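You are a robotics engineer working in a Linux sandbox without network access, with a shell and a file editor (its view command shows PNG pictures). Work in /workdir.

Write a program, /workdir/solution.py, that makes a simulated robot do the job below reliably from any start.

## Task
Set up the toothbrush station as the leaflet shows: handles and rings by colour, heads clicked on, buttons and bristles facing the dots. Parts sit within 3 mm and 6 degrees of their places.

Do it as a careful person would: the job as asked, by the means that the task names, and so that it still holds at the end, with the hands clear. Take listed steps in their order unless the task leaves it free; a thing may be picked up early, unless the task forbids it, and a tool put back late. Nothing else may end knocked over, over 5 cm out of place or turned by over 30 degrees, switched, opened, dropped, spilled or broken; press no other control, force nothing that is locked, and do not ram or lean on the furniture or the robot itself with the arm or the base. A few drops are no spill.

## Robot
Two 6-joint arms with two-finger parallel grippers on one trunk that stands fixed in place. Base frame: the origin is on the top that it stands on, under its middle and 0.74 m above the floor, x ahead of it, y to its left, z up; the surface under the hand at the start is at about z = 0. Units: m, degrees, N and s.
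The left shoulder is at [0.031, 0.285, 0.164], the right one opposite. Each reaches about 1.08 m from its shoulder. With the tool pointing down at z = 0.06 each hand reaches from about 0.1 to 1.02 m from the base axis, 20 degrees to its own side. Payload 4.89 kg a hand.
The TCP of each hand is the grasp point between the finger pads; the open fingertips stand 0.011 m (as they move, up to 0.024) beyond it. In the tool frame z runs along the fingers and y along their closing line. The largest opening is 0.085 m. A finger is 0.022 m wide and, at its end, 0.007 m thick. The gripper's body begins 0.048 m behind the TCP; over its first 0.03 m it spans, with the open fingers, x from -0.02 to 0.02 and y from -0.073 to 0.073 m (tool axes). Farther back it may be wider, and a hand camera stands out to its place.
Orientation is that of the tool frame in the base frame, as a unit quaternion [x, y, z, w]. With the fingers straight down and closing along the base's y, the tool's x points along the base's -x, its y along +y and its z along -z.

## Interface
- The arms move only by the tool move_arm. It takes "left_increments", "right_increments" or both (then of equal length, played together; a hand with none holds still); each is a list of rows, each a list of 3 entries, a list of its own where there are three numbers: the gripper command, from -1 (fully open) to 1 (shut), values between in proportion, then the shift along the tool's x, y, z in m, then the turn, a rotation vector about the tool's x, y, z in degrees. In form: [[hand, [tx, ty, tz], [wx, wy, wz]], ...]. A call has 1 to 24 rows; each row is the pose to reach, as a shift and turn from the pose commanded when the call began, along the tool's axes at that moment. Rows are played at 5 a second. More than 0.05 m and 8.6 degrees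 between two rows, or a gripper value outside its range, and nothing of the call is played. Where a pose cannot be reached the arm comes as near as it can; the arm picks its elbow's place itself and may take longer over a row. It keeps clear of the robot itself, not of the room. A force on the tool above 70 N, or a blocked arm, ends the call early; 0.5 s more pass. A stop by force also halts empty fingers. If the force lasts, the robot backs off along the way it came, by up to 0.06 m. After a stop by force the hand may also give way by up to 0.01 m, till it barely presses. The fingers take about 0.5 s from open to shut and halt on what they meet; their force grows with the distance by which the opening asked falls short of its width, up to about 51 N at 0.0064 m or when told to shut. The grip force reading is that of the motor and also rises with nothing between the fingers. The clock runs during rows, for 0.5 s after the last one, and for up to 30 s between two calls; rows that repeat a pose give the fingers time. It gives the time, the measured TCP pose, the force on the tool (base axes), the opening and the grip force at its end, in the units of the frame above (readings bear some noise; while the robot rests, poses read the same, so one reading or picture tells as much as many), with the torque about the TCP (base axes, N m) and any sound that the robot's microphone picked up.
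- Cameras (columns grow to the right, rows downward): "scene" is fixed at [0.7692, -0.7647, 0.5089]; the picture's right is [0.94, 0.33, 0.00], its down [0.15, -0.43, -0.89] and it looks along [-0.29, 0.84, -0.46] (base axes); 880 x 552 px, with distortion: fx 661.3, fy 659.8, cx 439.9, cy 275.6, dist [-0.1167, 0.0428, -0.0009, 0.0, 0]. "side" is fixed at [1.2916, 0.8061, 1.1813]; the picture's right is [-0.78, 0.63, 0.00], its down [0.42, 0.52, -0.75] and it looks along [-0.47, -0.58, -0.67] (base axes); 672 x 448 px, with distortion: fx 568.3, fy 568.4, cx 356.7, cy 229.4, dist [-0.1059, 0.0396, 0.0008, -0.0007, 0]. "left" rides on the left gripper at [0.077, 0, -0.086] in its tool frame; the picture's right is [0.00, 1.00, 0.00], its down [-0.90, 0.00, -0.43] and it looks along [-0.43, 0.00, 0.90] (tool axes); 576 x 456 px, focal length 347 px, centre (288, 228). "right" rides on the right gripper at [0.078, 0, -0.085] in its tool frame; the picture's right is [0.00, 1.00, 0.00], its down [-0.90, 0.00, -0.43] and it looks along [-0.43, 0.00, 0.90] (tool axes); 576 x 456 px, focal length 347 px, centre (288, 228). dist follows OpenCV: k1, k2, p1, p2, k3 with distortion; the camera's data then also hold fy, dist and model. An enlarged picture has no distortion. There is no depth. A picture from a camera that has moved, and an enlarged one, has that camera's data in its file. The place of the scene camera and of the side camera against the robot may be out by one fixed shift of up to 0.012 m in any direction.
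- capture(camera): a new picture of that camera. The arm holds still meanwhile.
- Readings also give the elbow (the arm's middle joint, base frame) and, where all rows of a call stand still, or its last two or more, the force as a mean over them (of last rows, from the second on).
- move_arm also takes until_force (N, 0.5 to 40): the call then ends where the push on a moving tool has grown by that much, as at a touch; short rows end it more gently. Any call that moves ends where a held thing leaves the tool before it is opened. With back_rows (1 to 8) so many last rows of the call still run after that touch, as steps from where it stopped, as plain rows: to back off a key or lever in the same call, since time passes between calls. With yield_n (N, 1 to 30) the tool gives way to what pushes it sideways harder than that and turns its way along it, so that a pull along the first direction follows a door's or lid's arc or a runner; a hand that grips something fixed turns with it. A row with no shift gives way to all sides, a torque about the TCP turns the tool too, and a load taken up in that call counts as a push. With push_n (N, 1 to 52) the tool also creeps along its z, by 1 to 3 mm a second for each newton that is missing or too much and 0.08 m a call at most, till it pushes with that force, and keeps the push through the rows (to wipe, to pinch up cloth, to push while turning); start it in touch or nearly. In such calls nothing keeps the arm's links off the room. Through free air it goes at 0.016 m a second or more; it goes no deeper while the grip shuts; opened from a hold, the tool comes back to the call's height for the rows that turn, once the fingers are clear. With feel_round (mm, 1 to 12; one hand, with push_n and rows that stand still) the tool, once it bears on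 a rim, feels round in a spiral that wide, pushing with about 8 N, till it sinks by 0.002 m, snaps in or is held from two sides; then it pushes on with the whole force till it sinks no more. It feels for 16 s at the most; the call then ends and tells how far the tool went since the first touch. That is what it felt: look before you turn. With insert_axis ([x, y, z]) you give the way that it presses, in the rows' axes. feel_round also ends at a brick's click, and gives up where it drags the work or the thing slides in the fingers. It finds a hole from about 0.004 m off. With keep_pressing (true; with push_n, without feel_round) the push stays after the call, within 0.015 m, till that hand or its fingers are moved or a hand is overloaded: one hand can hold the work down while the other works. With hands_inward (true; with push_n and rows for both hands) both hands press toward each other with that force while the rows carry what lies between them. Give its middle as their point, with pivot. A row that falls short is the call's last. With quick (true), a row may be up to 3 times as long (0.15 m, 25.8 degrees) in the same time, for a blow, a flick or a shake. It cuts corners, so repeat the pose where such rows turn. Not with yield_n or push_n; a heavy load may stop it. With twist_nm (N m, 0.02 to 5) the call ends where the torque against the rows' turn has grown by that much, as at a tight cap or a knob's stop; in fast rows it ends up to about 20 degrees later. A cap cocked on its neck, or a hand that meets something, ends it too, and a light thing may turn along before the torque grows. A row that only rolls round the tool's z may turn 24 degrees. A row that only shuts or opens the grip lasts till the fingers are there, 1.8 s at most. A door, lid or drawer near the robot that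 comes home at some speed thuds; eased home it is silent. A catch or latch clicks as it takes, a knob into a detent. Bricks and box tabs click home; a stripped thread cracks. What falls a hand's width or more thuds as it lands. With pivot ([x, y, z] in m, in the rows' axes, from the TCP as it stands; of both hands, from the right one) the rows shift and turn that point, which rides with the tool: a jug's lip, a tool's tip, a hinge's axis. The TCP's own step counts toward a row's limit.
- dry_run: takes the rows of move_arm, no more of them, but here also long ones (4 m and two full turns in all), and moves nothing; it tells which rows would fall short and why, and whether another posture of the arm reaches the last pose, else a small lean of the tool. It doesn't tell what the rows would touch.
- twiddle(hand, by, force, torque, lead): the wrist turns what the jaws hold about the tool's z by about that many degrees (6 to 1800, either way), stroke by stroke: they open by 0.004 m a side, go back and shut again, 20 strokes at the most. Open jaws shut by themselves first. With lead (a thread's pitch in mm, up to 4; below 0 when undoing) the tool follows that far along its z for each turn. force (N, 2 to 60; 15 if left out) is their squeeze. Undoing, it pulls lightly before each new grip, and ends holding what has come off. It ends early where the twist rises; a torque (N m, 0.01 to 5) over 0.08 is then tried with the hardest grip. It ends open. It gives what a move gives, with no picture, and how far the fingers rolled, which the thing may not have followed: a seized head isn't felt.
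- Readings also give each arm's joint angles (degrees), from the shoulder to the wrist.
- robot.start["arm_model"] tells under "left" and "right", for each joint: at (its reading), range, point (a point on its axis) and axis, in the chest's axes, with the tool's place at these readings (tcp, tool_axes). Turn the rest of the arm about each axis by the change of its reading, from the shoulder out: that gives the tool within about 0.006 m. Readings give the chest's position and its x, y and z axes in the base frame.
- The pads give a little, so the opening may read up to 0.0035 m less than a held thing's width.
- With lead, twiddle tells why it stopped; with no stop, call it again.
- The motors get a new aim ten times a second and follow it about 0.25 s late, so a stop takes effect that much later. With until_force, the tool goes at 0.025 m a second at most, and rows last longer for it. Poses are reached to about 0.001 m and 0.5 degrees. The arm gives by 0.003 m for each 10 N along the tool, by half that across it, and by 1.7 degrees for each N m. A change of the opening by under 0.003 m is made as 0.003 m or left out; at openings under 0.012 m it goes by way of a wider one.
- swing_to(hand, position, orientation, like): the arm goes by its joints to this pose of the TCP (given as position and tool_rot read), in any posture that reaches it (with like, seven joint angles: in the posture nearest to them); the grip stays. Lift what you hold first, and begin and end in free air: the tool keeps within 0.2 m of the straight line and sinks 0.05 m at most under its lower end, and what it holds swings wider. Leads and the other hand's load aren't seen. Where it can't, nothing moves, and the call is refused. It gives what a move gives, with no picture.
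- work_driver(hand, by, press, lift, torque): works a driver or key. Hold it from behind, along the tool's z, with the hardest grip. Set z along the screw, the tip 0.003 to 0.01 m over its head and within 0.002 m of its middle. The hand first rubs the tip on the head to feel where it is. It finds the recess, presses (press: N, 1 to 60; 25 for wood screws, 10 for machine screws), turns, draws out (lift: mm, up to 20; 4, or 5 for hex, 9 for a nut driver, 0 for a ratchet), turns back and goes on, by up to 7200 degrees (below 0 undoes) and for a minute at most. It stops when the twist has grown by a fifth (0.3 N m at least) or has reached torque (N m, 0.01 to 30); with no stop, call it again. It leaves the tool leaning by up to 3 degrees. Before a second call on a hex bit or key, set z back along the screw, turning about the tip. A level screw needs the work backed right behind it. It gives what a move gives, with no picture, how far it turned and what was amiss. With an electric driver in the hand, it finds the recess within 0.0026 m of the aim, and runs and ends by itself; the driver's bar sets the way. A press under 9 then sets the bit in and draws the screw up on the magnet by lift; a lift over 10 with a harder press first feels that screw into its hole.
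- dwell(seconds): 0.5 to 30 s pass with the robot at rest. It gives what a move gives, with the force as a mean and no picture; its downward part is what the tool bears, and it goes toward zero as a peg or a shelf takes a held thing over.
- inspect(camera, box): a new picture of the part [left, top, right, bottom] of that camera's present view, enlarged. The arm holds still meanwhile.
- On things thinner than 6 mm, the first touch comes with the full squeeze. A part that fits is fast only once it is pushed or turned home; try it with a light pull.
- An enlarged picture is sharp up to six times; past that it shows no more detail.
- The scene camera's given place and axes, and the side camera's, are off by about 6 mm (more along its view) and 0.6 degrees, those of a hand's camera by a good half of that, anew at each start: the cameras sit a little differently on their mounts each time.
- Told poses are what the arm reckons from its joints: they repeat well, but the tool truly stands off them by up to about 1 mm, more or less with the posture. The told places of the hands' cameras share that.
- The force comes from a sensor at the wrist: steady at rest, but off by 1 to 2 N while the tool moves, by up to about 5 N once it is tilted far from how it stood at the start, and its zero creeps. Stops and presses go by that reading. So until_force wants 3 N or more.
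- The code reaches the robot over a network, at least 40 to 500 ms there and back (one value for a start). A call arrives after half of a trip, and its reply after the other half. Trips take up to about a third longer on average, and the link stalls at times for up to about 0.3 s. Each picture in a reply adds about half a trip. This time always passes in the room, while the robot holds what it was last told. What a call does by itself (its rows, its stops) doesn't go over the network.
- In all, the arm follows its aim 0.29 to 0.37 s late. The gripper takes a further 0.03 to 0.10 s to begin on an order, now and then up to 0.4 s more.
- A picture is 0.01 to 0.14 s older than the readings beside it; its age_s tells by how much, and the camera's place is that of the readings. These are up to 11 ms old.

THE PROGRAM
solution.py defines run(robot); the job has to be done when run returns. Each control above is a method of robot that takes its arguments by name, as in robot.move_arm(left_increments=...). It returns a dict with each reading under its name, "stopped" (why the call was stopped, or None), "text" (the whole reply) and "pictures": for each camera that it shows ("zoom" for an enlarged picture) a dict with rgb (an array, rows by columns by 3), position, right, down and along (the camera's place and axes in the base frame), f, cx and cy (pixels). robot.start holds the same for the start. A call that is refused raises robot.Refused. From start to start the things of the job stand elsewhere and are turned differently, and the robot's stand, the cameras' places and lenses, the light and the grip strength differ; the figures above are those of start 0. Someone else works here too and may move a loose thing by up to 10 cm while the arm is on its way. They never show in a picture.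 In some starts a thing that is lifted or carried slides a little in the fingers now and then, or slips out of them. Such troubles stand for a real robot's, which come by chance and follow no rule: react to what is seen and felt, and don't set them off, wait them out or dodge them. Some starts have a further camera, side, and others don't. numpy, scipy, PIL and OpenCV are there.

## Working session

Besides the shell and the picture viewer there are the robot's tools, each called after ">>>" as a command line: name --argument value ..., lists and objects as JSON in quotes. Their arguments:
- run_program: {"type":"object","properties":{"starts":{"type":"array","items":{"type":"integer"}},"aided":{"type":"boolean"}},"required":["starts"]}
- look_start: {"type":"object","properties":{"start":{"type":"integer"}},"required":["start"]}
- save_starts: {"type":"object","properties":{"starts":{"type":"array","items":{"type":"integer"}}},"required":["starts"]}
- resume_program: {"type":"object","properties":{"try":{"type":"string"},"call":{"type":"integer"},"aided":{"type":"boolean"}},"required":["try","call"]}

Start 0 reads:
time: 0.0
left_position: [0.6036, 0.166, 0.2882]
left_tool_rot: [0.0, 1.0, -0.001, -0.001]
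left_contact_force: [0.0, 0.0, 0.0]
left_ft_torque: [0.0, 0.0, 0.0]
left_width: 0.0853
left_finger_force: 0.1
left_joint angles: [12.1, 13.0, 0.0, 84.0, 97.0, 89.9, 12.0]
left_elbow: [0.1519, 0.3929, 0.5781]
right_position: [0.4598, -0.3223, 0.275]
right_tool_rot: [0.001, 1.0, 0.0, 0.001]
right_contact_force: [0.0, 0.0, 0.0]
right_ft_torque: [0.0, 0.0, 0.0]
right_width: 0.0853
right_finger_force: 0.0
right_joint angles: [-5.3, -13.4, 0.0, 112.3, 99.0, 90.0, -5.2]
right_elbow: [-0.0371, -0.4038, 0.577]
chest position: [-0.0, 0.0001, 0.1639]
chest axes: [[1.0, 0.0, 0.0], [0.0, 1.0, 0.0], [0.0, 0.0, 1.0]]
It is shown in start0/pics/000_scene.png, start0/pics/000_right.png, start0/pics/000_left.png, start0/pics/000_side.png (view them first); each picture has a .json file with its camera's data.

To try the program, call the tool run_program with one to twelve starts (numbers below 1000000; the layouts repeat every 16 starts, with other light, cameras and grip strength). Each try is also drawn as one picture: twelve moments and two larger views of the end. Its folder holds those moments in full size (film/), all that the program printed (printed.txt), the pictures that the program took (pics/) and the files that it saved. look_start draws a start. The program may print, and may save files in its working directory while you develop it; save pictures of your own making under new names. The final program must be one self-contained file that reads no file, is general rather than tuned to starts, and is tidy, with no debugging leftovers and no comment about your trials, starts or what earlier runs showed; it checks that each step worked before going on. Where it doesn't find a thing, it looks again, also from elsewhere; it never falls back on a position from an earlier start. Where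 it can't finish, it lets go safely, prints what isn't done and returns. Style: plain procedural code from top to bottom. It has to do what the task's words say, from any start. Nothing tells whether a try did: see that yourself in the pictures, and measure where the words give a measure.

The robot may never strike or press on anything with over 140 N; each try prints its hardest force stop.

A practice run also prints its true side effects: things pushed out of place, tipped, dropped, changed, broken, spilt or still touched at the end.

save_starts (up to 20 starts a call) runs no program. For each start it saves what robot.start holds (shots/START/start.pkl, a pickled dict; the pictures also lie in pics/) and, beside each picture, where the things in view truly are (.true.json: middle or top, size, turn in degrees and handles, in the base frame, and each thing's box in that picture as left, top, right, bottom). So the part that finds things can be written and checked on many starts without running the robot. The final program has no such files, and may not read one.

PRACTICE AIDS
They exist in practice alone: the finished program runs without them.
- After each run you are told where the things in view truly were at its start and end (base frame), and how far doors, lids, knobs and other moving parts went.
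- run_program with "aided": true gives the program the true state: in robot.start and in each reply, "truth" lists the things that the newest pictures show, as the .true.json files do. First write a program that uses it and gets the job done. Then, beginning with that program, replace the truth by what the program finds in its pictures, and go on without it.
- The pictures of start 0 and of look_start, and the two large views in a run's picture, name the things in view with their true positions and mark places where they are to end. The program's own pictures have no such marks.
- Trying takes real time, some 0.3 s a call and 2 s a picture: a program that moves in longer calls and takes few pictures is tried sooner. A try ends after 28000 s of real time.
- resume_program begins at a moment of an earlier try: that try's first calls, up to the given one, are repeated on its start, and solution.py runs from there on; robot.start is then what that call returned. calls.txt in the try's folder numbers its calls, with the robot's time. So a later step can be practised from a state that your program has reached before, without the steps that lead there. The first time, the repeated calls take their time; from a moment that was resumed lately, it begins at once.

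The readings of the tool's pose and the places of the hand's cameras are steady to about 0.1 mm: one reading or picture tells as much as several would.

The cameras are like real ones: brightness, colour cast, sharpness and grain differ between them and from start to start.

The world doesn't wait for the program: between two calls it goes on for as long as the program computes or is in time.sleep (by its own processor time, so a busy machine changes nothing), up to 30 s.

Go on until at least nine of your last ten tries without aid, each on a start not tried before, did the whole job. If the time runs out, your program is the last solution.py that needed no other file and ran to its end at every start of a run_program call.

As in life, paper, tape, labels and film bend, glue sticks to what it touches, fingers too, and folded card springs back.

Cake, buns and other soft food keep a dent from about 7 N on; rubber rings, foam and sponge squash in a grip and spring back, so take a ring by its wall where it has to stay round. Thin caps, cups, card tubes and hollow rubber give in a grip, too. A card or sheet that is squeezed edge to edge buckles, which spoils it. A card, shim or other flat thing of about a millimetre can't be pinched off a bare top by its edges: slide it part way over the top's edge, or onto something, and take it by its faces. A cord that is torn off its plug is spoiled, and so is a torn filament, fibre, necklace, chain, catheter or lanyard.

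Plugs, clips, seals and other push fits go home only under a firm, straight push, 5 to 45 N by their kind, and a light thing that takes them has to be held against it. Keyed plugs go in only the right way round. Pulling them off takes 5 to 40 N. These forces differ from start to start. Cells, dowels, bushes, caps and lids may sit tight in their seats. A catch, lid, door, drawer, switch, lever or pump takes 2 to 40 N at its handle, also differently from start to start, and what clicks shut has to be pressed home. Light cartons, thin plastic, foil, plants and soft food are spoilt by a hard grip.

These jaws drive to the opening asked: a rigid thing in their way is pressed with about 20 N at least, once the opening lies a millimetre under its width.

```bash
cd /workdir; ls -laR . | head -60; cat start0/pics/*.json | head -150; nproc; free -g
```

```text
.:
total 16
drwxr-xr-x  4 agent agent 4096 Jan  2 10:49 .
drwxr-xr-x 22 root  root  4096 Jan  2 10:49 ..
drwxr-xr-x  2 agent agent 4096 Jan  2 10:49 pics
drwxr-xr-x  3 agent agent 4096 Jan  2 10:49 start0

./pics:
total 8
drwxr-xr-x 2 agent agent 4096 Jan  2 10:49 .
drwxr-xr-x 4 agent agent 4096 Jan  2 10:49 ..

./start0:
total 12
drwxr-xr-x 3 agent agent 4096 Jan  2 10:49 .
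drwxr-xr-x 4 agent agent 4096 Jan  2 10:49 ..
drwxr-xr-x 2 agent agent 4096 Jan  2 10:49 pics

./start0/pics:
total 2044
drwxr-xr-x 2 agent agent   4096 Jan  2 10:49 .
drwxr-xr-x 3 agent agent   4096 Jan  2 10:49 ..
-rw-r--r-- 1 agent agent    196 Jan  1  1970 000_left.json
-rw-r--r-- 1 agent agent 328191 Jan  1  1970 000_left.png
-rw-r--r-- 1 agent agent    195 Jan  1  1970 000_right.json
-rw-r--r-- 1 agent agent 388701 Jan  1  1970 000_right.png
-rw-r--r-- 1 agent agent    274 Jan  1  1970 000_scene.json
-rw-r--r-- 1 agent agent 829885 Jan  1  1970 000_scene.png
-rw-r--r-- 1 agent agent    277 Jan  1  1970 000_side.json
-rw-r--r-- 1 agent agent 512055 Jan  1  1970 000_side.png
{"position": [0.5272, 0.1657, 0.3743], "right": [0.0001, 1.0, -0.0023], "down": [0.9035, 0.0009, 0.4287], "along": [0.4287, -0.0022, -0.9035], "f": 346.7, "cx": 288.0, "cy": 228.0, "age_s": 0.102}{"position": [0.3814, -0.3221, 0.3592], "right": [0.0008, 1.0, 0.0006], "down": [0.9023, -0.001, 0.4312], "along": [0.4312, 0.0001, -0.9023], "f": 346.7, "cx": 288.0, "cy": 228.0, "age_s": 0.076}{"position": [0.7692, -0.7647, 0.5089], "right": [0.9434, 0.3315, 0.0], "down": [0.1527, -0.4345, -0.8876], "along": [-0.2943, 0.8374, -0.4606], "f": 661.3, "cx": 439.9, "cy": 275.6, "fy": 659.8, "dist": [-0.1167, 0.0428, -0.0009, 0.0, 0], "model": "radial", "age_s": 0.072}{"position": [1.2916, 0.8061, 1.1813], "right": [-0.7778, 0.6286, 0.0], "down": [0.4189, 0.5183, -0.7456], "along": [-0.4687, -0.5799, -0.6664], "f": 568.3, "cx": 356.7, "cy": 229.4, "fy": 568.4, "dist": [-0.1059, 0.0396, 0.0008, -0.0007, 0], "model": "radial", "age_s": 0.092}2
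               total        used        free      shared  buff/cache   available
Mem:               3           0           3           0           0           3
Swap:              0           0           0
```

View /workdir/start0/pics/000_scene.png

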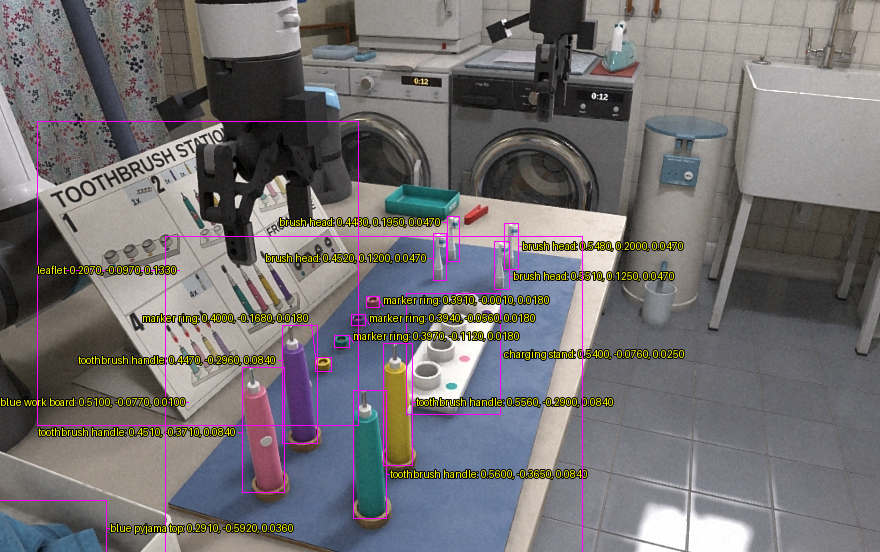

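View /workdir/start0/pics/000_right.png

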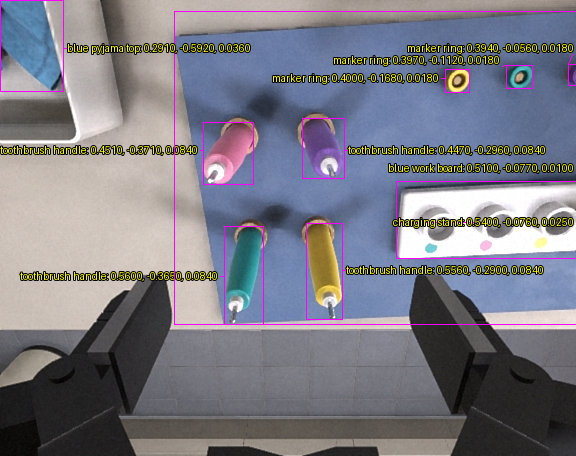

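View /workdir/start0/pics/000_left.png

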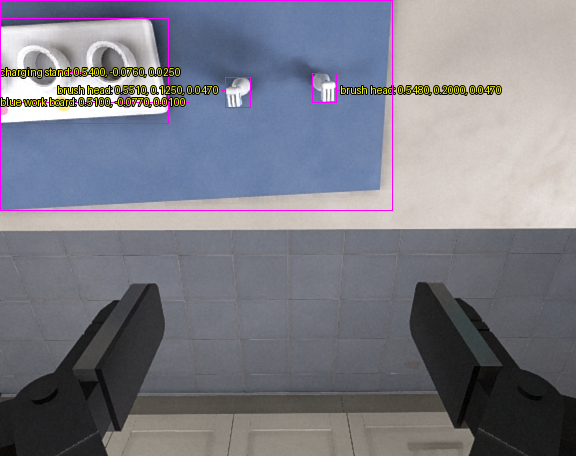

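View /workdir/start0/pics/000_side.png

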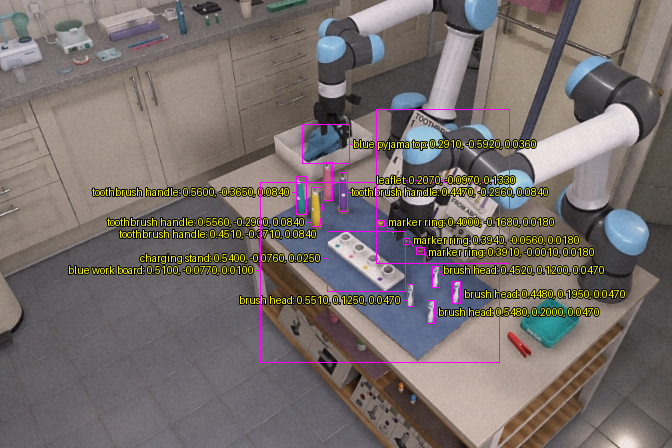

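>>> save_starts --starts '[0,1,2,3,4,5,6,7,8,9,10,11,12,13,14,15]'

```text
shots/0: start.pkl, pics/000_scene.true.json, pics/000_right.true.json, pics/000_left.true.json, pics/000_side.true.json
shots/1: start.pkl, pics/000_scene.true.json, pics/000_right.true.json, pics/000_left.true.json, pics/000_side.true.json
shots/2: start.pkl, pics/000_scene.true.json, pics/000_right.true.json, pics/000_left.true.json, pics/000_side.true.json
shots/3: start.pkl, pics/000_scene.true.json, pics/000_right.true.json, pics/000_left.true.json, pics/000_side.true.json
shots/4: start.pkl, pics/000_scene.true.json, pics/000_right.true.json, pics/000_left.true.json, pics/000_side.true.json
shots/5: start.pkl, pics/000_scene.true.json, pics/000_right.true.json, pics/000_left.true.json, pics/000_side.true.json
shots/6: start.pkl, pics/000_scene.true.json, pics/000_right.true.json, pics/000_left.true.json, pics/000_side.true.json
shots/7: start.pkl, pics/000_scene.true.json, pics/000_right.true.json, pics/000_left.true.json, pics/000_side.true.json
shots/8: start.pkl, pics/000_scene.true.json, pics/000_right.true.json, pics/000_left.true.json, pics/000_side.true.json
shots/9: start.pkl, pics/000_scene.true.json, pics/000_right.true.json, pics/000_left.true.json, pics/000_side.true.json
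shots/10: start.pkl, pics/000_scene.true.json, pics/000_right.true.json, pics/000_left.true.json, pics/000_side.true.json
shots/11: start.pkl, pics/000_scene.true.json, pics/000_right.true.json, pics/000_left.true.json, pics/000_side.true.json
shots/12: start.pkl, pics/000_scene.true.json, pics/000_right.true.json, pics/000_left.true.json, pics/000_side.true.json
shots/13: start.pkl, pics/000_scene.true.json, pics/000_right.true.json, pics/000_left.true.json, pics/000_side.true.json
shots/14: start.pkl, pics/000_scene.true.json, pics/000_right.true.json, pics/000_left.true.json, pics/000_side.true.json
shots/15: start.pkl, pics/000_scene.true.json, pics/000_right.true.json, pics/000_left.true.json, pics/000_side.true.json
```

```bash
cd /workdir; ls -R shots | head -40; cat shots/0/pics/*scene.true.json; python3 -V; python3 -c "import cv2, scipy, numpy; print(cv2.__version__, scipy.__version__, numpy.__version__)"; pip list 2>/dev/null
```

```text
shots:
0
1
10
11
12
13
14
15
2
3
4
5
6
7
8
9

shots/0:
pics
start.pkl

shots/0/pics:
000_left.json
000_left.png
000_left.true.json
000_right.json
000_right.png
000_right.true.json
000_scene.json
000_scene.png
000_scene.true.json
000_side.json
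000_side.png
000_side.true.json

shots/1:
pics
start.pkl

{"time_s": 0.0, "things": [{"name": "charging stand", "centre": [0.54, -0.076, 0.025], "size": [0.25, 0.08, 0.034], "yaw": 93.0, "tilt": 0, "foot_top_z": [0.008, 0.042], "box": [406, 293, 500, 414]}, {"name": "toothbrush handle", "centre": [0.56, -0.365, 0.084], "size": [0.026, 0.026, 0.151], "yaw": 118.0, "tilt": 0, "foot_top_z": [0.008, 0.159], "box": [353, 390, 386, 518]}, {"name": "marker ring", "centre": [0.397, -0.112, 0.018], "size": [0.019, 0.019, 0.008], "yaw": 93.0, "tilt": 0, "foot_top_z": [0.014, 0.022], "box": [334, 335, 349, 347]}, {"name": "toothbrush handle", "centre": [0.451, -0.371, 0.084], "size": [0.026, 0.026, 0.151], "yaw": 53.0, "tilt": 0, "foot_top_z": [0.008, 0.159], "box": [242, 367, 284, 492]}, {"name": "marker ring", "centre": [0.391, -0.001, 0.018], "size": [0.019, 0.019, 0.008], "yaw": 93.0, "tilt": 0, "foot_top_z": [0.014, 0.022], "box": [366, 296, 379, 307]}, {"name": "toothbrush handle", "centre": [0.556, -0.29, 0.084], "size": [0.026, 0.026, 0.151], "yaw": 93.0, "tilt": 0, "foot_top_z": [0.008, 0.159], "box": [383, 343, 412, 465]}, {"name": "marker ring", "centre": [0.4, -0.168, 0.018], "size": [0.019, 0.019, 0.008], "yaw": 93.0, "tilt": 0, "foot_top_z": [0.014, 0.022], "box": [315, 357, 331, 371]}, {"name": "toothbrush handle", "centre": [0.447, -0.296, 0.084], "size": [0.026, 0.026, 0.151], "yaw": 148.0, "tilt": 0, "foot_top_z": [0.008, 0.159], "box": [282, 325, 317, 443]}, {"name": "marker ring", "centre": [0.394, -0.056, 0.018], "size": [0.019, 0.019, 0.008], "yaw": 93.0, "tilt": 0, "foot_top_z": [0.014, 0.022], "box": [351, 314, 365, 325]}, {"name": "brush head", "centre": [0.551, 0.125, 0.047], "size": [0.015, 0.019, 0.077], "yaw": 93.0, "tilt": 0, "foot_top_z": [0.008, 0.085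], "box": [494, 241, 509, 289]}, {"name": "brush head", "centre": [0.548, 0.2, 0.047], "size": [0.015, 0.019, 0.077], "yaw": 93.0, "tilt": 0, "foot_top_z": [0.008, 0.085], "box": [504, 223, 518, 269]}, {"name": "brush head", "centre": [0.452, 0.12, 0.047], "size": [0.015, 0.019, 0.077], "yaw": 93.0, "tilt": 0, "foot_top_z": [0.008, 0.085], "box": [433, 233, 446, 280]}, {"name": "brush head", "centre": [0.448, 0.195, 0.047], "size": [0.015, 0.019, 0.077], "yaw": 93.0, "tilt": 0, "foot_top_z": [0.008, 0.085], "box": [447, 216, 459, 261]}, {"name": "blue work board", "centre": [0.51, -0.077, 0.01], "size": [0.68, 0.33, 0.02], "yaw": 93.0, "tilt": 0, "foot_top_z": [0.0, 0.02], "box": [165, 236, 582, 564]}, {"name": "leaflet", "centre": [0.207, -0.097, 0.133], "size": [0.42, 0.193, 0.265], "yaw": 88.0, "tilt": 0, "foot_top_z": [0.0, 0.265], "box": [37, 121, 358, 425]}, {"name": "blue pyjama top", "centre": [0.291, -0.592, 0.036], "corners": [[0.343, -0.495, 0.028], [0.191, -0.663, 0.008], [0.239, -0.693, 0.008], [0.408, -0.545, 0.013]], "top_z": 0.115, "own_corners": [[0.296, -0.671, 0.005], [0.286, -0.599, 0.005], [0.389, -0.543, 0.005], [0.214, -0.647, 0.005]], "lies_open": 0.2, "neck": [0.312, -0.508, 0.009], "box": [-9, 500, 106, 558]}]}Python 3.13.15
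4.12.0 1.16.1 2.3.5
```

```bash
cd /workdir; cat > mont.py <<'E'
import sys, cv2, numpy as np
def mont(files, out, cols, scale=1.0):
    ims=[cv2.imread(f) if isinstance(f,str) else f for f in files]
    ims=[cv2.resize(i,None,fx=scale,fy=scale,interpolation=cv2.INTER_AREA if scale<1 else cv2.INTER_CUBIC) for i in ims]
    h=max(i.shape[0] for i in ims); w=max(i.shape[1] for i in ims)
    rows=(len(ims)+cols-1)//cols
    M=np.zeros((rows*h,cols*w,3),np.uint8)
    for k,i in enumerate(ims):
        M[(k//cols)*h:(k//cols)*h+i.shape[0],(k%cols)*w:(k%cols)*w+i.shape[1]]=i
    cv2.imwrite(out,M)
if __name__=='__main__':
    mont(sys.argv[4:],sys.argv[1],int(sys.argv[2]),float(sys.argv[3]))
E
python3 mont.py m1.png 2 0.9 shots/{0,1,2,3}/pics/000_scene.png
python3 mont.py m2.png 3 0.6 shots/{4,5,6,7,8,9,10,11,12,13,14,15}/pics/000_scene.png
python3 - <<'E'
import json,pickle,glob
for s in range(16):
    d=pickle.load(open(f'shots/{s}/start.pkl','rb'))
    if s==0:
        print(d.keys()); print(d['arm_model']); print(d['text'])
    print('start',s,d['left_position'],d['right_position'],d['chest position'],d['pictures']['scene']['position'],list(d['pictures']))
    T={}
    for f in glob.glob(f'shots/{s}/pics/*.true.json'):
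        for t in json.load(open(f))['things']:
            T[(t['name'],tuple(t['centre']))]=t
    byn={}
    for k,t in T.items(): byn.setdefault(k[0],[]).append(t)
    for n,l in byn.items():
        print('   ',n,l[0].get('size'),l[0].get('foot_top_z'),[(t['centre'][:2],t.get('yaw')) for t in l])
E
```

```text
dict_keys(['stopped', 'text', 'time', 'left_position', 'left_tool_rot', 'left_contact_force', 'left_ft_torque', 'left_width', 'left_finger_force', 'left_joint angles', 'left_elbow', 'right_position', 'right_tool_rot', 'right_contact_force', 'right_ft_torque', 'right_width', 'right_finger_force', 'right_joint angles', 'right_elbow', 'chest position', 'chest axes', 'pictures', 'arm_model'])
{'left': {'at': [12.07, 13.03, 0.0, 83.98, 96.98, 89.85, 12.02], 'range': [[-170.0, 170.0], [-95.0, 112.0], [0.0, 0.0], [2.0, 164.0], [-66.0, 273.0], [-170.0, 170.0], [-175.0, 175.0]], 'point': [[0.06, 0.42, 0.0], [0.0312, 0.285, 0.0], [0.0312, 0.285, 0.0], [0.1522, 0.3931, 0.4141], [0.5327, 0.3118, 0.3662], [0.5062, 0.1876, 0.3662], [0.6038, 0.1665, 0.2662]], 'axis': [[0.0, 0.0, -1.0], [0.209, 0.9779, 0.0], [0.0, 0.0, 0.0], [0.209, 0.9779, 0.0], [-0.209, -0.9779, 0.0], [0.9779, -0.209, -0.0006], [0.0011, 0.0024, 1.0]], 'slides': [False, False, False, False, False, False, False], 'tcp': [0.6037, 0.1661, 0.1241], 'tool_axes': [[-1.0, 0.0007, 0.0011], [0.0007, 1.0, -0.0024], [-0.0011, -0.0024, -1.0]]}, 'right': {'at': [-5.28, -13.4, 0.0, 112.3, 99.01, 89.98, -5.21], 'range': [[-170.0, 170.0], [-95.0, 112.0], [0.0, 0.0], [2.0, 164.0], [-66.0, 273.0], [-170.0, 170.0], [-175.0, 175.0]], 'point': [[0.06, -0.42, 0.0], [0.0727, -0.2826, 0.0], [0.0727, -0.2826, 0.0], [-0.0374, -0.404, 0.4135], [0.3482, -0.4396, 0.3528], [0.3599, -0.3131, 0.3528], [0.4597, -0.3223, 0.253]], 'axis': [[0.0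, 0.0, 1.0], [0.092, 0.9958, 0.0], [0.0, 0.0, 0.0], [0.092, 0.9958, 0.0], [-0.092, -0.9958, 0.0], [-0.9958, 0.092, -0.0019], [0.0019, 0.0002, -1.0]], 'slides': [False, False, False, False, False, False, False], 'tcp': [0.4599, -0.3223, 0.111], 'tool_axes': [[-1.0, 0.0012, -0.0019], [0.0012, 1.0, 0.0003], [0.0019, 0.0002, -1.0]]}}
time: 0.0
left_position: [0.6036, 0.166, 0.2882]
left_tool_rot: [0.0, 1.0, -0.001, -0.001]
left_contact_force: [0.0, 0.0, 0.0]
left_ft_torque: [0.0, 0.0, 0.0]
left_width: 0.0853
left_finger_force: 0.1
left_joint angles: [12.1, 13.0, 0.0, 84.0, 97.0, 89.9, 12.0]
left_elbow: [0.1519, 0.3929, 0.5781]
right_position: [0.4598, -0.3223, 0.275]
right_tool_rot: [0.001, 1.0, 0.0, 0.001]
right_contact_force: [0.0, 0.0, 0.0]
right_ft_torque: [0.0, 0.0, 0.0]
right_width: 0.0853
right_finger_force: 0.0
right_joint angles: [-5.3, -13.4, 0.0, 112.3, 99.0, 90.0, -5.2]
right_elbow: [-0.0371, -0.4038, 0.577]
chest position: [-0.0, 0.0001, 0.1639]
chest axes: [[1.0, 0.0, 0.0], [0.0, 1.0, 0.0], [0.0, 0.0, 1.0]]
start 0 [0.6036, 0.166, 0.2882] [0.4598, -0.3223, 0.275] [-0.0, 0.0001, 0.1639] [ 0.7692 -0.7647  0.5089] ['scene', 'right', 'left', 'side']
    charging stand [0.25, 0.08, 0.034] [0.008, 0.042] [([0.54, -0.076], 93.0)]
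    toothbrush handle [0.026, 0.026, 0.151] [0.008, 0.159] [([0.56, -0.365], 118.0), ([0.451, -0.371], 53.0), ([0.556, -0.29], 93.0), ([0.447, -0.296], 148.0)]
    marker ring [0.019, 0.019, 0.008] [0.014, 0.022] [([0.397, -0.112], 93.0), ([0.391, -0.001], 93.0), ([0.4, -0.168], 93.0), ([0.394, -0.056], 93.0)]
    brush head [0.015, 0.019, 0.077] [0.008, 0.085] [([0.551, 0.125], 93.0), ([0.548, 0.2], 93.0), ([0.452, 0.12], 93.0), ([0.448, 0.195], 93.0)]
    blue work board [0.68, 0.33, 0.02] [0.0, 0.02] [([0.51, -0.077], 93.0)]
    leaflet [0.42, 0.193, 0.265] [0.0, 0.265] [([0.207, -0.097], 88.0)]
    blue pyjama top None None [([0.291, -0.592], None)]
start 1 [0.6422, 0.0809, 0.2579] [0.463, -0.3168, 0.3426] [0.0001, 0.0, 0.164] [ 0.8318 -0.5981  0.7478] ['scene', 'right', 'left', 'side']
    charging stand [0.25, 0.08, 0.034] [0.008, 0.042] [([0.536, -0.113], 90.0)]
    toothbrush handle [0.026, 0.026, 0.151] [0.008, 0.159] [([0.54, -0.403], 115.0), ([0.43, -0.403], 50.0), ([0.54, -0.328], 90.0), ([0.43, -0.328], 145.0)]
    marker ring [0.019, 0.019, 0.008] [0.014, 0.022] [([0.391, -0.142], 90.0), ([0.391, -0.03], 90.0), ([0.391, -0.198], 90.0), ([0.391, -0.086], 90.0)]
    brush head [0.015, 0.019, 0.077] [0.008, 0.085] [([0.559, 0.087], 90.0), ([0.559, 0.162], 90.0), ([0.459, 0.087], 90.0), ([0.459, 0.162], 90.0)]
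    blue work board [0.68, 0.33, 0.02] [0.0, 0.02] [([0.506, -0.113], 90.0)]
    leaflet [0.42, 0.193, 0.265] [0.0, 0.265] [([0.208, -0.156], 92.0)]
    blue pyjama top None None [([0.291, -0.592], None)]
start 2 [0.6416, 0.093, 0.2541] [0.499, -0.3279, 0.3611] [0.0, -0.0, 0.164] [ 0.8715 -0.5019  0.8351] ['scene', 'right', 'left', 'side']
    charging stand [0.25, 0.08, 0.034] [0.008, 0.042] [([0.525, -0.128], 90.0)]
    toothbrush handle [0.026, 0.026, 0.151] [0.008, 0.159] [([0.53, -0.418], 115.0), ([0.42, -0.418], 50.0), ([0.53, -0.343], 90.0), ([0.42, -0.343], 145.0)]
    marker ring [0.019, 0.019, 0.008] [0.014, 0.022] [([0.38, -0.157], 90.0), ([0.38, -0.045], 90.0), ([0.38, -0.213], 90.0), ([0.38, -0.101], 90.0)]
    brush head [0.015, 0.019, 0.077] [0.008, 0.085] [([0.547, 0.072], 90.0), ([0.547, 0.147], 90.0), ([0.447, 0.072], 90.0), ([0.447, 0.147], 90.0)]
    blue work board [0.68, 0.33, 0.02] [0.0, 0.02] [([0.495, -0.128], 90.0)]
start 3 [0.5498, 0.1124, 0.3485] [0.4465, -0.3395, 0.3358] [0.0, 0.0002, 0.1638] [0.925  0.38   0.6927] ['scene', 'right', 'left', 'side']
    charging stand [0.25, 0.08, 0.034] [0.008, 0.042] [([0.537, -0.121], 91.0)]
    toothbrush handle [0.026, 0.026, 0.151] [0.008, 0.159] [([0.546, -0.411], 116.0), ([0.436, -0.412], 51.0), ([0.545, -0.336], 91.0), ([0.435, -0.337], 146.0)]
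    marker ring [0.019, 0.019, 0.008] [0.014, 0.022] [([0.393, -0.152], 91.0), ([0.391, -0.04], 91.0), ([0.393, -0.208], 91.0), ([0.392, -0.096], 91.0)]
    brush head [0.015, 0.019, 0.077] [0.008, 0.085] [([0.556, 0.079], 91.0), ([0.555, 0.154], 91.0), ([0.456, 0.078], 91.0), ([0.455, 0.153], 91.0)]
    blue work board [0.68, 0.33, 0.02] [0.0, 0.02] [([0.507, -0.121], 91.0)]
    blue pyjama top None None [([0.291, -0.592], None)]
    washing tub [0.286, 0.216, 0.084] [0.0, 0.084] [([0.3, -0.595], 0.0)]
start 4 [0.537, 0.1657, 0.3604] [0.6627, -0.2781, 0.2773] [0.0001, 0.0001, 0.1639] [0.9998 0.4058 0.6562] ['scene', 'right', 'left', 'side']
    charging stand [0.25, 0.08, 0.034] [0.008, 0.042] [([0.529, -0.049], 91.0)]
    toothbrush handle [0.026, 0.026, 0.151] [0.008, 0.159] [([0.538, -0.339], 116.0), ([0.428, -0.34], 51.0), ([0.537, -0.264], 91.0), ([0.427, -0.265], 146.0)]
    marker ring [0.019, 0.019, 0.008] [0.014, 0.022] [([0.384, -0.08], 91.0), ([0.383, 0.032], 91.0), ([0.385, -0.136], 91.0), ([0.383, -0.024], 91.0)]
    brush head [0.015, 0.019, 0.077] [0.008, 0.085] [([0.548, 0.151], 91.0), ([0.547, 0.226], 91.0), ([0.448, 0.15], 91.0), ([0.447, 0.225], 91.0)]
    blue work board [0.68, 0.33, 0.02] [0.0, 0.02] [([0.499, -0.049], 91.0)]
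    peg [0.078, 0.02, 0.016] [0.0, 0.016] [([0.425, 0.4], 80.0)]
start 5 [0.4659, 0.0905, 0.3536] [0.5801, -0.3283, 0.3233] [0.0, -0.0001, 0.1639] [ 0.7165 -0.154   0.9489] ['scene', 'right', 'left', 'side']
    charging stand [0.25, 0.08, 0.034] [0.008, 0.042] [([0.542, -0.086], 91.0)]
    toothbrush handle [0.026, 0.026, 0.151] [0.008, 0.159] [([0.55, -0.375], 116.0), ([0.44, -0.377], 51.0), ([0.549, -0.3], 91.0), ([0.439, -0.302], 146.0)]
    marker ring [0.019, 0.019, 0.008] [0.014, 0.022] [([0.397, -0.116], 91.0), ([0.396, -0.004], 91.0), ([0.398, -0.172], 91.0), ([0.396, -0.06], 91.0)]
    brush head [0.015, 0.019, 0.077] [0.008, 0.085] [([0.561, 0.115], 91.0), ([0.561, 0.19], 91.0), ([0.461, 0.114], 91.0), ([0.461, 0.189], 91.0)]
    blue work board [0.68, 0.33, 0.02] [0.0, 0.02] [([0.512, -0.086], 91.0)]
    leaflet [0.42, 0.193, 0.265] [0.0, 0.265] [([0.202, -0.104], 90.0)]
start 6 [0.5384, 0.1586, 0.2674] [0.5685, -0.2756, 0.2957] [0.0001, -0.0001, 0.1639] [ 0.9274 -0.6584  0.5583] ['scene', 'right', 'left', 'side']
    charging stand [0.25, 0.08, 0.034] [0.008, 0.042] [([0.535, -0.077], 90.0)]
    toothbrush handle [0.026, 0.026, 0.151] [0.008, 0.159] [([0.542, -0.367], 115.0), ([0.432, -0.367], 50.0), ([0.542, -0.292], 90.0), ([0.432, -0.292], 145.0)]
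    marker ring [0.019, 0.019, 0.008] [0.014, 0.022] [([0.39, -0.107], 90.0), ([0.39, 0.005], 90.0), ([0.391, -0.163], 90.0), ([0.39, -0.051], 90.0)]
    brush head [0.015, 0.019, 0.077] [0.008, 0.085] [([0.556, 0.123], 90.0), ([0.556, 0.198], 90.0), ([0.456, 0.123], 90.0), ([0.456, 0.198], 90.0)]
    blue work board [0.68, 0.33, 0.02] [0.0, 0.02] [([0.505, -0.077], 90.0)]
    peg [0.078, 0.02, 0.016] [0.0, 0.016] [([0.425, 0.4], 80.0)]
    peg tray [0.1, 0.13, 0.03] [0.0, 0.03] [([0.31, 0.41], 90.0)]
start 7 [0.6352, 0.2275, 0.2708] [0.5968, -0.4006, 0.2608] [-0.0, -0.0, 0.1639] [1.0004 0.3326 0.6817] ['scene', 'right', 'left', 'side']
    charging stand [0.25, 0.08, 0.034] [0.008, 0.042] [([0.545, -0.063], 91.0)]
    toothbrush handle [0.026, 0.026, 0.151] [0.008, 0.159] [([0.556, -0.353], 116.0), ([0.446, -0.355], 51.0), ([0.555, -0.278], 91.0), ([0.445, -0.28], 146.0)]
    marker ring [0.019, 0.019, 0.008] [0.014, 0.022] [([0.401, -0.095], 91.0), ([0.398, 0.017], 91.0), ([0.402, -0.151], 91.0), ([0.399, -0.039], 91.0)]
    brush head [0.015, 0.019, 0.077] [0.008, 0.085] [([0.562, 0.138], 91.0), ([0.561, 0.213], 91.0), ([0.462, 0.135], 91.0), ([0.461, 0.21], 91.0)]
    peg [0.078, 0.02, 0.016] [0.0, 0.016] [([0.425, 0.4], 80.0)]
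    blue work board [0.68, 0.33, 0.02] [0.0, 0.02] [([0.515, -0.063], 91.0)]
    blue pyjama top None None [([0.291, -0.592], None)]
start 8 [0.5445, 0.1354, 0.3591] [0.4525, -0.3309, 0.2962] [-0.0, 0.0001, 0.164] [ 0.8862 -0.4941  0.7893] ['scene', 'right', 'left', 'side']
    charging stand [0.25, 0.08, 0.034] [0.008, 0.042] [([0.544, -0.112], 93.0)]
    toothbrush handle [0.026, 0.026, 0.151] [0.008, 0.159] [([0.562, -0.402], 118.0), ([0.452, -0.407], 53.0), ([0.558, -0.327], 93.0), ([0.449, -0.332], 148.0)]
    marker ring [0.019, 0.019, 0.008] [0.014, 0.022] [([0.4, -0.148], 93.0), ([0.395, -0.036], 93.0), ([0.403, -0.204], 93.0), ([0.398, -0.092], 93.0)]
    brush head [0.015, 0.019, 0.077] [0.008, 0.085] [([0.557, 0.088], 93.0), ([0.553, 0.163], 93.0), ([0.457, 0.084], 93.0), ([0.454, 0.159], 93.0)]
    leaflet [0.42, 0.193, 0.265] [0.0, 0.265] [([0.219, -0.149], 91.0)]
    blue work board [0.68, 0.33, 0.02] [0.0, 0.02] [([0.514, -0.114], 93.0)]
    blue pyjama top None None [([0.291, -0.592], None)]
start 9 [0.5451, 0.1332, 0.322] [0.4346, -0.3553, 0.3038] [0.0002, 0.0, 0.164] [ 0.9294 -0.5631  0.7223] ['scene', 'right', 'left', 'side']
    charging stand [0.25, 0.08, 0.034] [0.008, 0.042] [([0.522, -0.12], 91.0)]
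    toothbrush handle [0.026, 0.026, 0.151] [0.008, 0.159] [([0.531, -0.41], 116.0), ([0.421, -0.412], 51.0), ([0.53, -0.335], 91.0), ([0.42, -0.337], 146.0)]
    marker ring [0.019, 0.019, 0.008] [0.014, 0.022] [([0.377, -0.151], 91.0), ([0.375, -0.039], 91.0), ([0.378, -0.207], 91.0), ([0.376, -0.095], 91.0)]
    brush head [0.015, 0.019, 0.077] [0.008, 0.085] [([0.541, 0.08], 91.0), ([0.54, 0.155], 91.0), ([0.441, 0.079], 91.0), ([0.44, 0.154], 91.0)]
    blue work board [0.68, 0.33, 0.02] [0.0, 0.02] [([0.492, -0.121], 91.0)]
    blue pyjama top None None [([0.291, -0.592], None)]
    washing tub [0.286, 0.216, 0.084] [0.0, 0.084] [([0.3, -0.595], 0.0)]
start 10 [0.5783, 0.2243, 0.2903] [0.4982, -0.2572, 0.3068] [0.0001, 0.0001, 0.164] [ 0.882  -0.5974  0.6504] ['scene', 'right', 'left', 'side']
    charging stand [0.25, 0.08, 0.034] [0.008, 0.042] [([0.539, -0.052], 93.0)]
    toothbrush handle [0.026, 0.026, 0.151] [0.008, 0.159] [([0.557, -0.342], 118.0), ([0.447, -0.347], 53.0), ([0.553, -0.267], 93.0), ([0.444, -0.272], 148.0)]
    marker ring [0.019, 0.019, 0.008] [0.014, 0.022] [([0.395, -0.088], 93.0), ([0.39, 0.024], 93.0), ([0.398, -0.144], 93.0), ([0.392, -0.032], 93.0)]
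    brush head [0.015, 0.019, 0.077] [0.008, 0.085] [([0.551, 0.149], 93.0), ([0.548, 0.224], 93.0), ([0.451, 0.144], 93.0), ([0.448, 0.219], 93.0)]
    blue work board [0.68, 0.33, 0.02] [0.0, 0.02] [([0.509, -0.053], 93.0)]
    peg [0.078, 0.02, 0.016] [0.0, 0.016] [([0.425, 0.4], 80.0)]
    leaflet [0.42, 0.193, 0.265] [0.0, 0.265] [([0.204, -0.075], 91.0)]
start 11 [0.5711, 0.177, 0.2691] [0.494, -0.3876, 0.3358] [0.0, -0.0001, 0.164] [ 0.8332 -0.5934  0.7456] ['scene', 'right', 'left', 'side']
    charging stand [0.25, 0.08, 0.034] [0.008, 0.042] [([0.533, -0.111], 90.0)]
    toothbrush handle [0.026, 0.026, 0.151] [0.008, 0.159] [([0.54, -0.401], 115.0), ([0.43, -0.402], 50.0), ([0.539, -0.326], 90.0), ([0.429, -0.327], 145.0)]
    marker ring [0.019, 0.019, 0.008] [0.014, 0.022] [([0.388, -0.141], 90.0), ([0.388, -0.029], 90.0), ([0.389, -0.197], 90.0), ([0.388, -0.085], 90.0)]
    brush head [0.015, 0.019, 0.077] [0.008, 0.085] [([0.554, 0.089], 90.0), ([0.554, 0.164], 90.0), ([0.454, 0.089], 90.0), ([0.454, 0.164], 90.0)]
    peg [0.078, 0.02, 0.016] [0.0, 0.016] [([0.425, 0.4], 80.0)]
    blue work board [0.68, 0.33, 0.02] [0.0, 0.02] [([0.503, -0.111], 90.0)]
    blue pyjama top None None [([0.291, -0.592], None)]
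start 12 [0.5462, 0.1285, 0.3457] [0.5258, -0.3698, 0.2569] [-0.0, -0.0001, 0.1639] [ 0.924  -0.6083  0.6699] ['scene', 'right', 'left', 'side']
    charging stand [0.25, 0.08, 0.034] [0.008, 0.042] [([0.528, -0.102], 89.0)]
    toothbrush handle [0.026, 0.026, 0.151] [0.008, 0.159] [([0.527, -0.392], 114.0), ([0.417, -0.39], 49.0), ([0.529, -0.317], 89.0), ([0.419, -0.315], 144.0)]
    marker ring [0.019, 0.019, 0.008] [0.014, 0.022] [([0.383, -0.128], 89.0), ([0.385, -0.016], 89.0), ([0.382, -0.184], 89.0), ([0.384, -0.072], 89.0)]
    brush head [0.015, 0.019, 0.077] [0.008, 0.085] [([0.554, 0.097], 89.0), ([0.556, 0.172], 89.0), ([0.455, 0.099], 89.0), ([0.456, 0.174], 89.0)]
    blue work board [0.68, 0.33, 0.02] [0.0, 0.02] [([0.498, -0.102], 89.0)]
    blue pyjama top None None [([0.291, -0.592], None)]
    washing tub [0.286, 0.216, 0.084] [0.0, 0.084] [([0.3, -0.595], 0.0)]
start 13 [0.5391, 0.1545, 0.3191] [0.5861, -0.3511, 0.3278] [0.0, 0.0, 0.1639] [0.8752 0.4905 0.5791] ['scene', 'right', 'left', 'side']
    charging stand [0.25, 0.08, 0.034] [0.008, 0.042] [([0.546, -0.085], 92.0)]
    toothbrush handle [0.026, 0.026, 0.151] [0.008, 0.159] [([0.562, -0.375], 117.0), ([0.452, -0.379], 52.0), ([0.559, -0.3], 92.0), ([0.449, -0.304], 147.0)]
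    marker ring [0.019, 0.019, 0.008] [0.014, 0.022] [([0.402, -0.12], 92.0), ([0.398, -0.008], 92.0), ([0.404, -0.176], 92.0), ([0.4, -0.064], 92.0)]
    brush head [0.015, 0.019, 0.077] [0.008, 0.085] [([0.56, 0.115], 92.0), ([0.557, 0.19], 92.0), ([0.46, 0.111], 92.0), ([0.457, 0.186], 92.0)]
    blue work board [0.68, 0.33, 0.02] [0.0, 0.02] [([0.516, -0.087], 92.0)]
    peg [0.078, 0.02, 0.016] [0.0, 0.016] [([0.425, 0.4], 80.0)]
start 14 [0.5511, 0.1044, 0.2887] [0.6347, -0.3364, 0.3185] [-0.0, -0.0001, 0.164] [0.8964 0.4738 0.6065] ['scene', 'right', 'left', 'side']
    charging stand [0.25, 0.08, 0.034] [0.008, 0.042] [([0.544, -0.083], 91.0)]
    toothbrush handle [0.026, 0.026, 0.151] [0.008, 0.159] [([0.552, -0.373], 116.0), ([0.442, -0.375], 51.0), ([0.551, -0.298], 91.0), ([0.441, -0.3], 146.0)]
    marker ring [0.019, 0.019, 0.008] [0.014, 0.022] [([0.399, -0.114], 91.0), ([0.398, -0.002], 91.0), ([0.4, -0.17], 91.0), ([0.399, -0.058], 91.0)]
    brush head [0.015, 0.019, 0.077] [0.008, 0.085] [([0.564, 0.117], 91.0), ([0.563, 0.192], 91.0), ([0.464, 0.116], 91.0), ([0.463, 0.191], 91.0)]
    blue work board [0.68, 0.33, 0.02] [0.0, 0.02] [([0.514, -0.084], 91.0)]
    peg [0.078, 0.02, 0.016] [0.0, 0.016] [([0.425, 0.4], 80.0)]
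    leaflet [0.42, 0.193, 0.265] [0.0, 0.265] [([0.231, -0.119], 89.0)]
start 15 [0.544, 0.1365, 0.3223] [0.5331, -0.3396, 0.3559] [0.0, -0.0001, 0.164] [ 0.8566 -0.6654  0.6691] ['scene', 'right', 'left', 'side']
    charging stand [0.25, 0.08, 0.034] [0.008, 0.042] [([0.542, -0.106], 91.0)]
    toothbrush handle [0.026, 0.026, 0.151] [0.008, 0.159] [([0.55, -0.396], 116.0), ([0.44, -0.397], 51.0), ([0.549, -0.321], 91.0), ([0.439, -0.322], 146.0)]
    marker ring [0.019, 0.019, 0.008] [0.014, 0.022] [([0.397, -0.137], 91.0), ([0.396, -0.025], 91.0), ([0.398, -0.193], 91.0), ([0.397, -0.081], 91.0)]
    brush head [0.015, 0.019, 0.077] [0.008, 0.085] [([0.562, 0.094], 91.0), ([0.561, 0.169], 91.0), ([0.462, 0.093], 91.0), ([0.461, 0.168], 91.0)]
    blue work board [0.68, 0.33, 0.02] [0.0, 0.02] [([0.512, -0.106], 91.0)]
    peg [0.078, 0.02, 0.016] [0.0, 0.016] [([0.425, 0.4], 80.0)]
```

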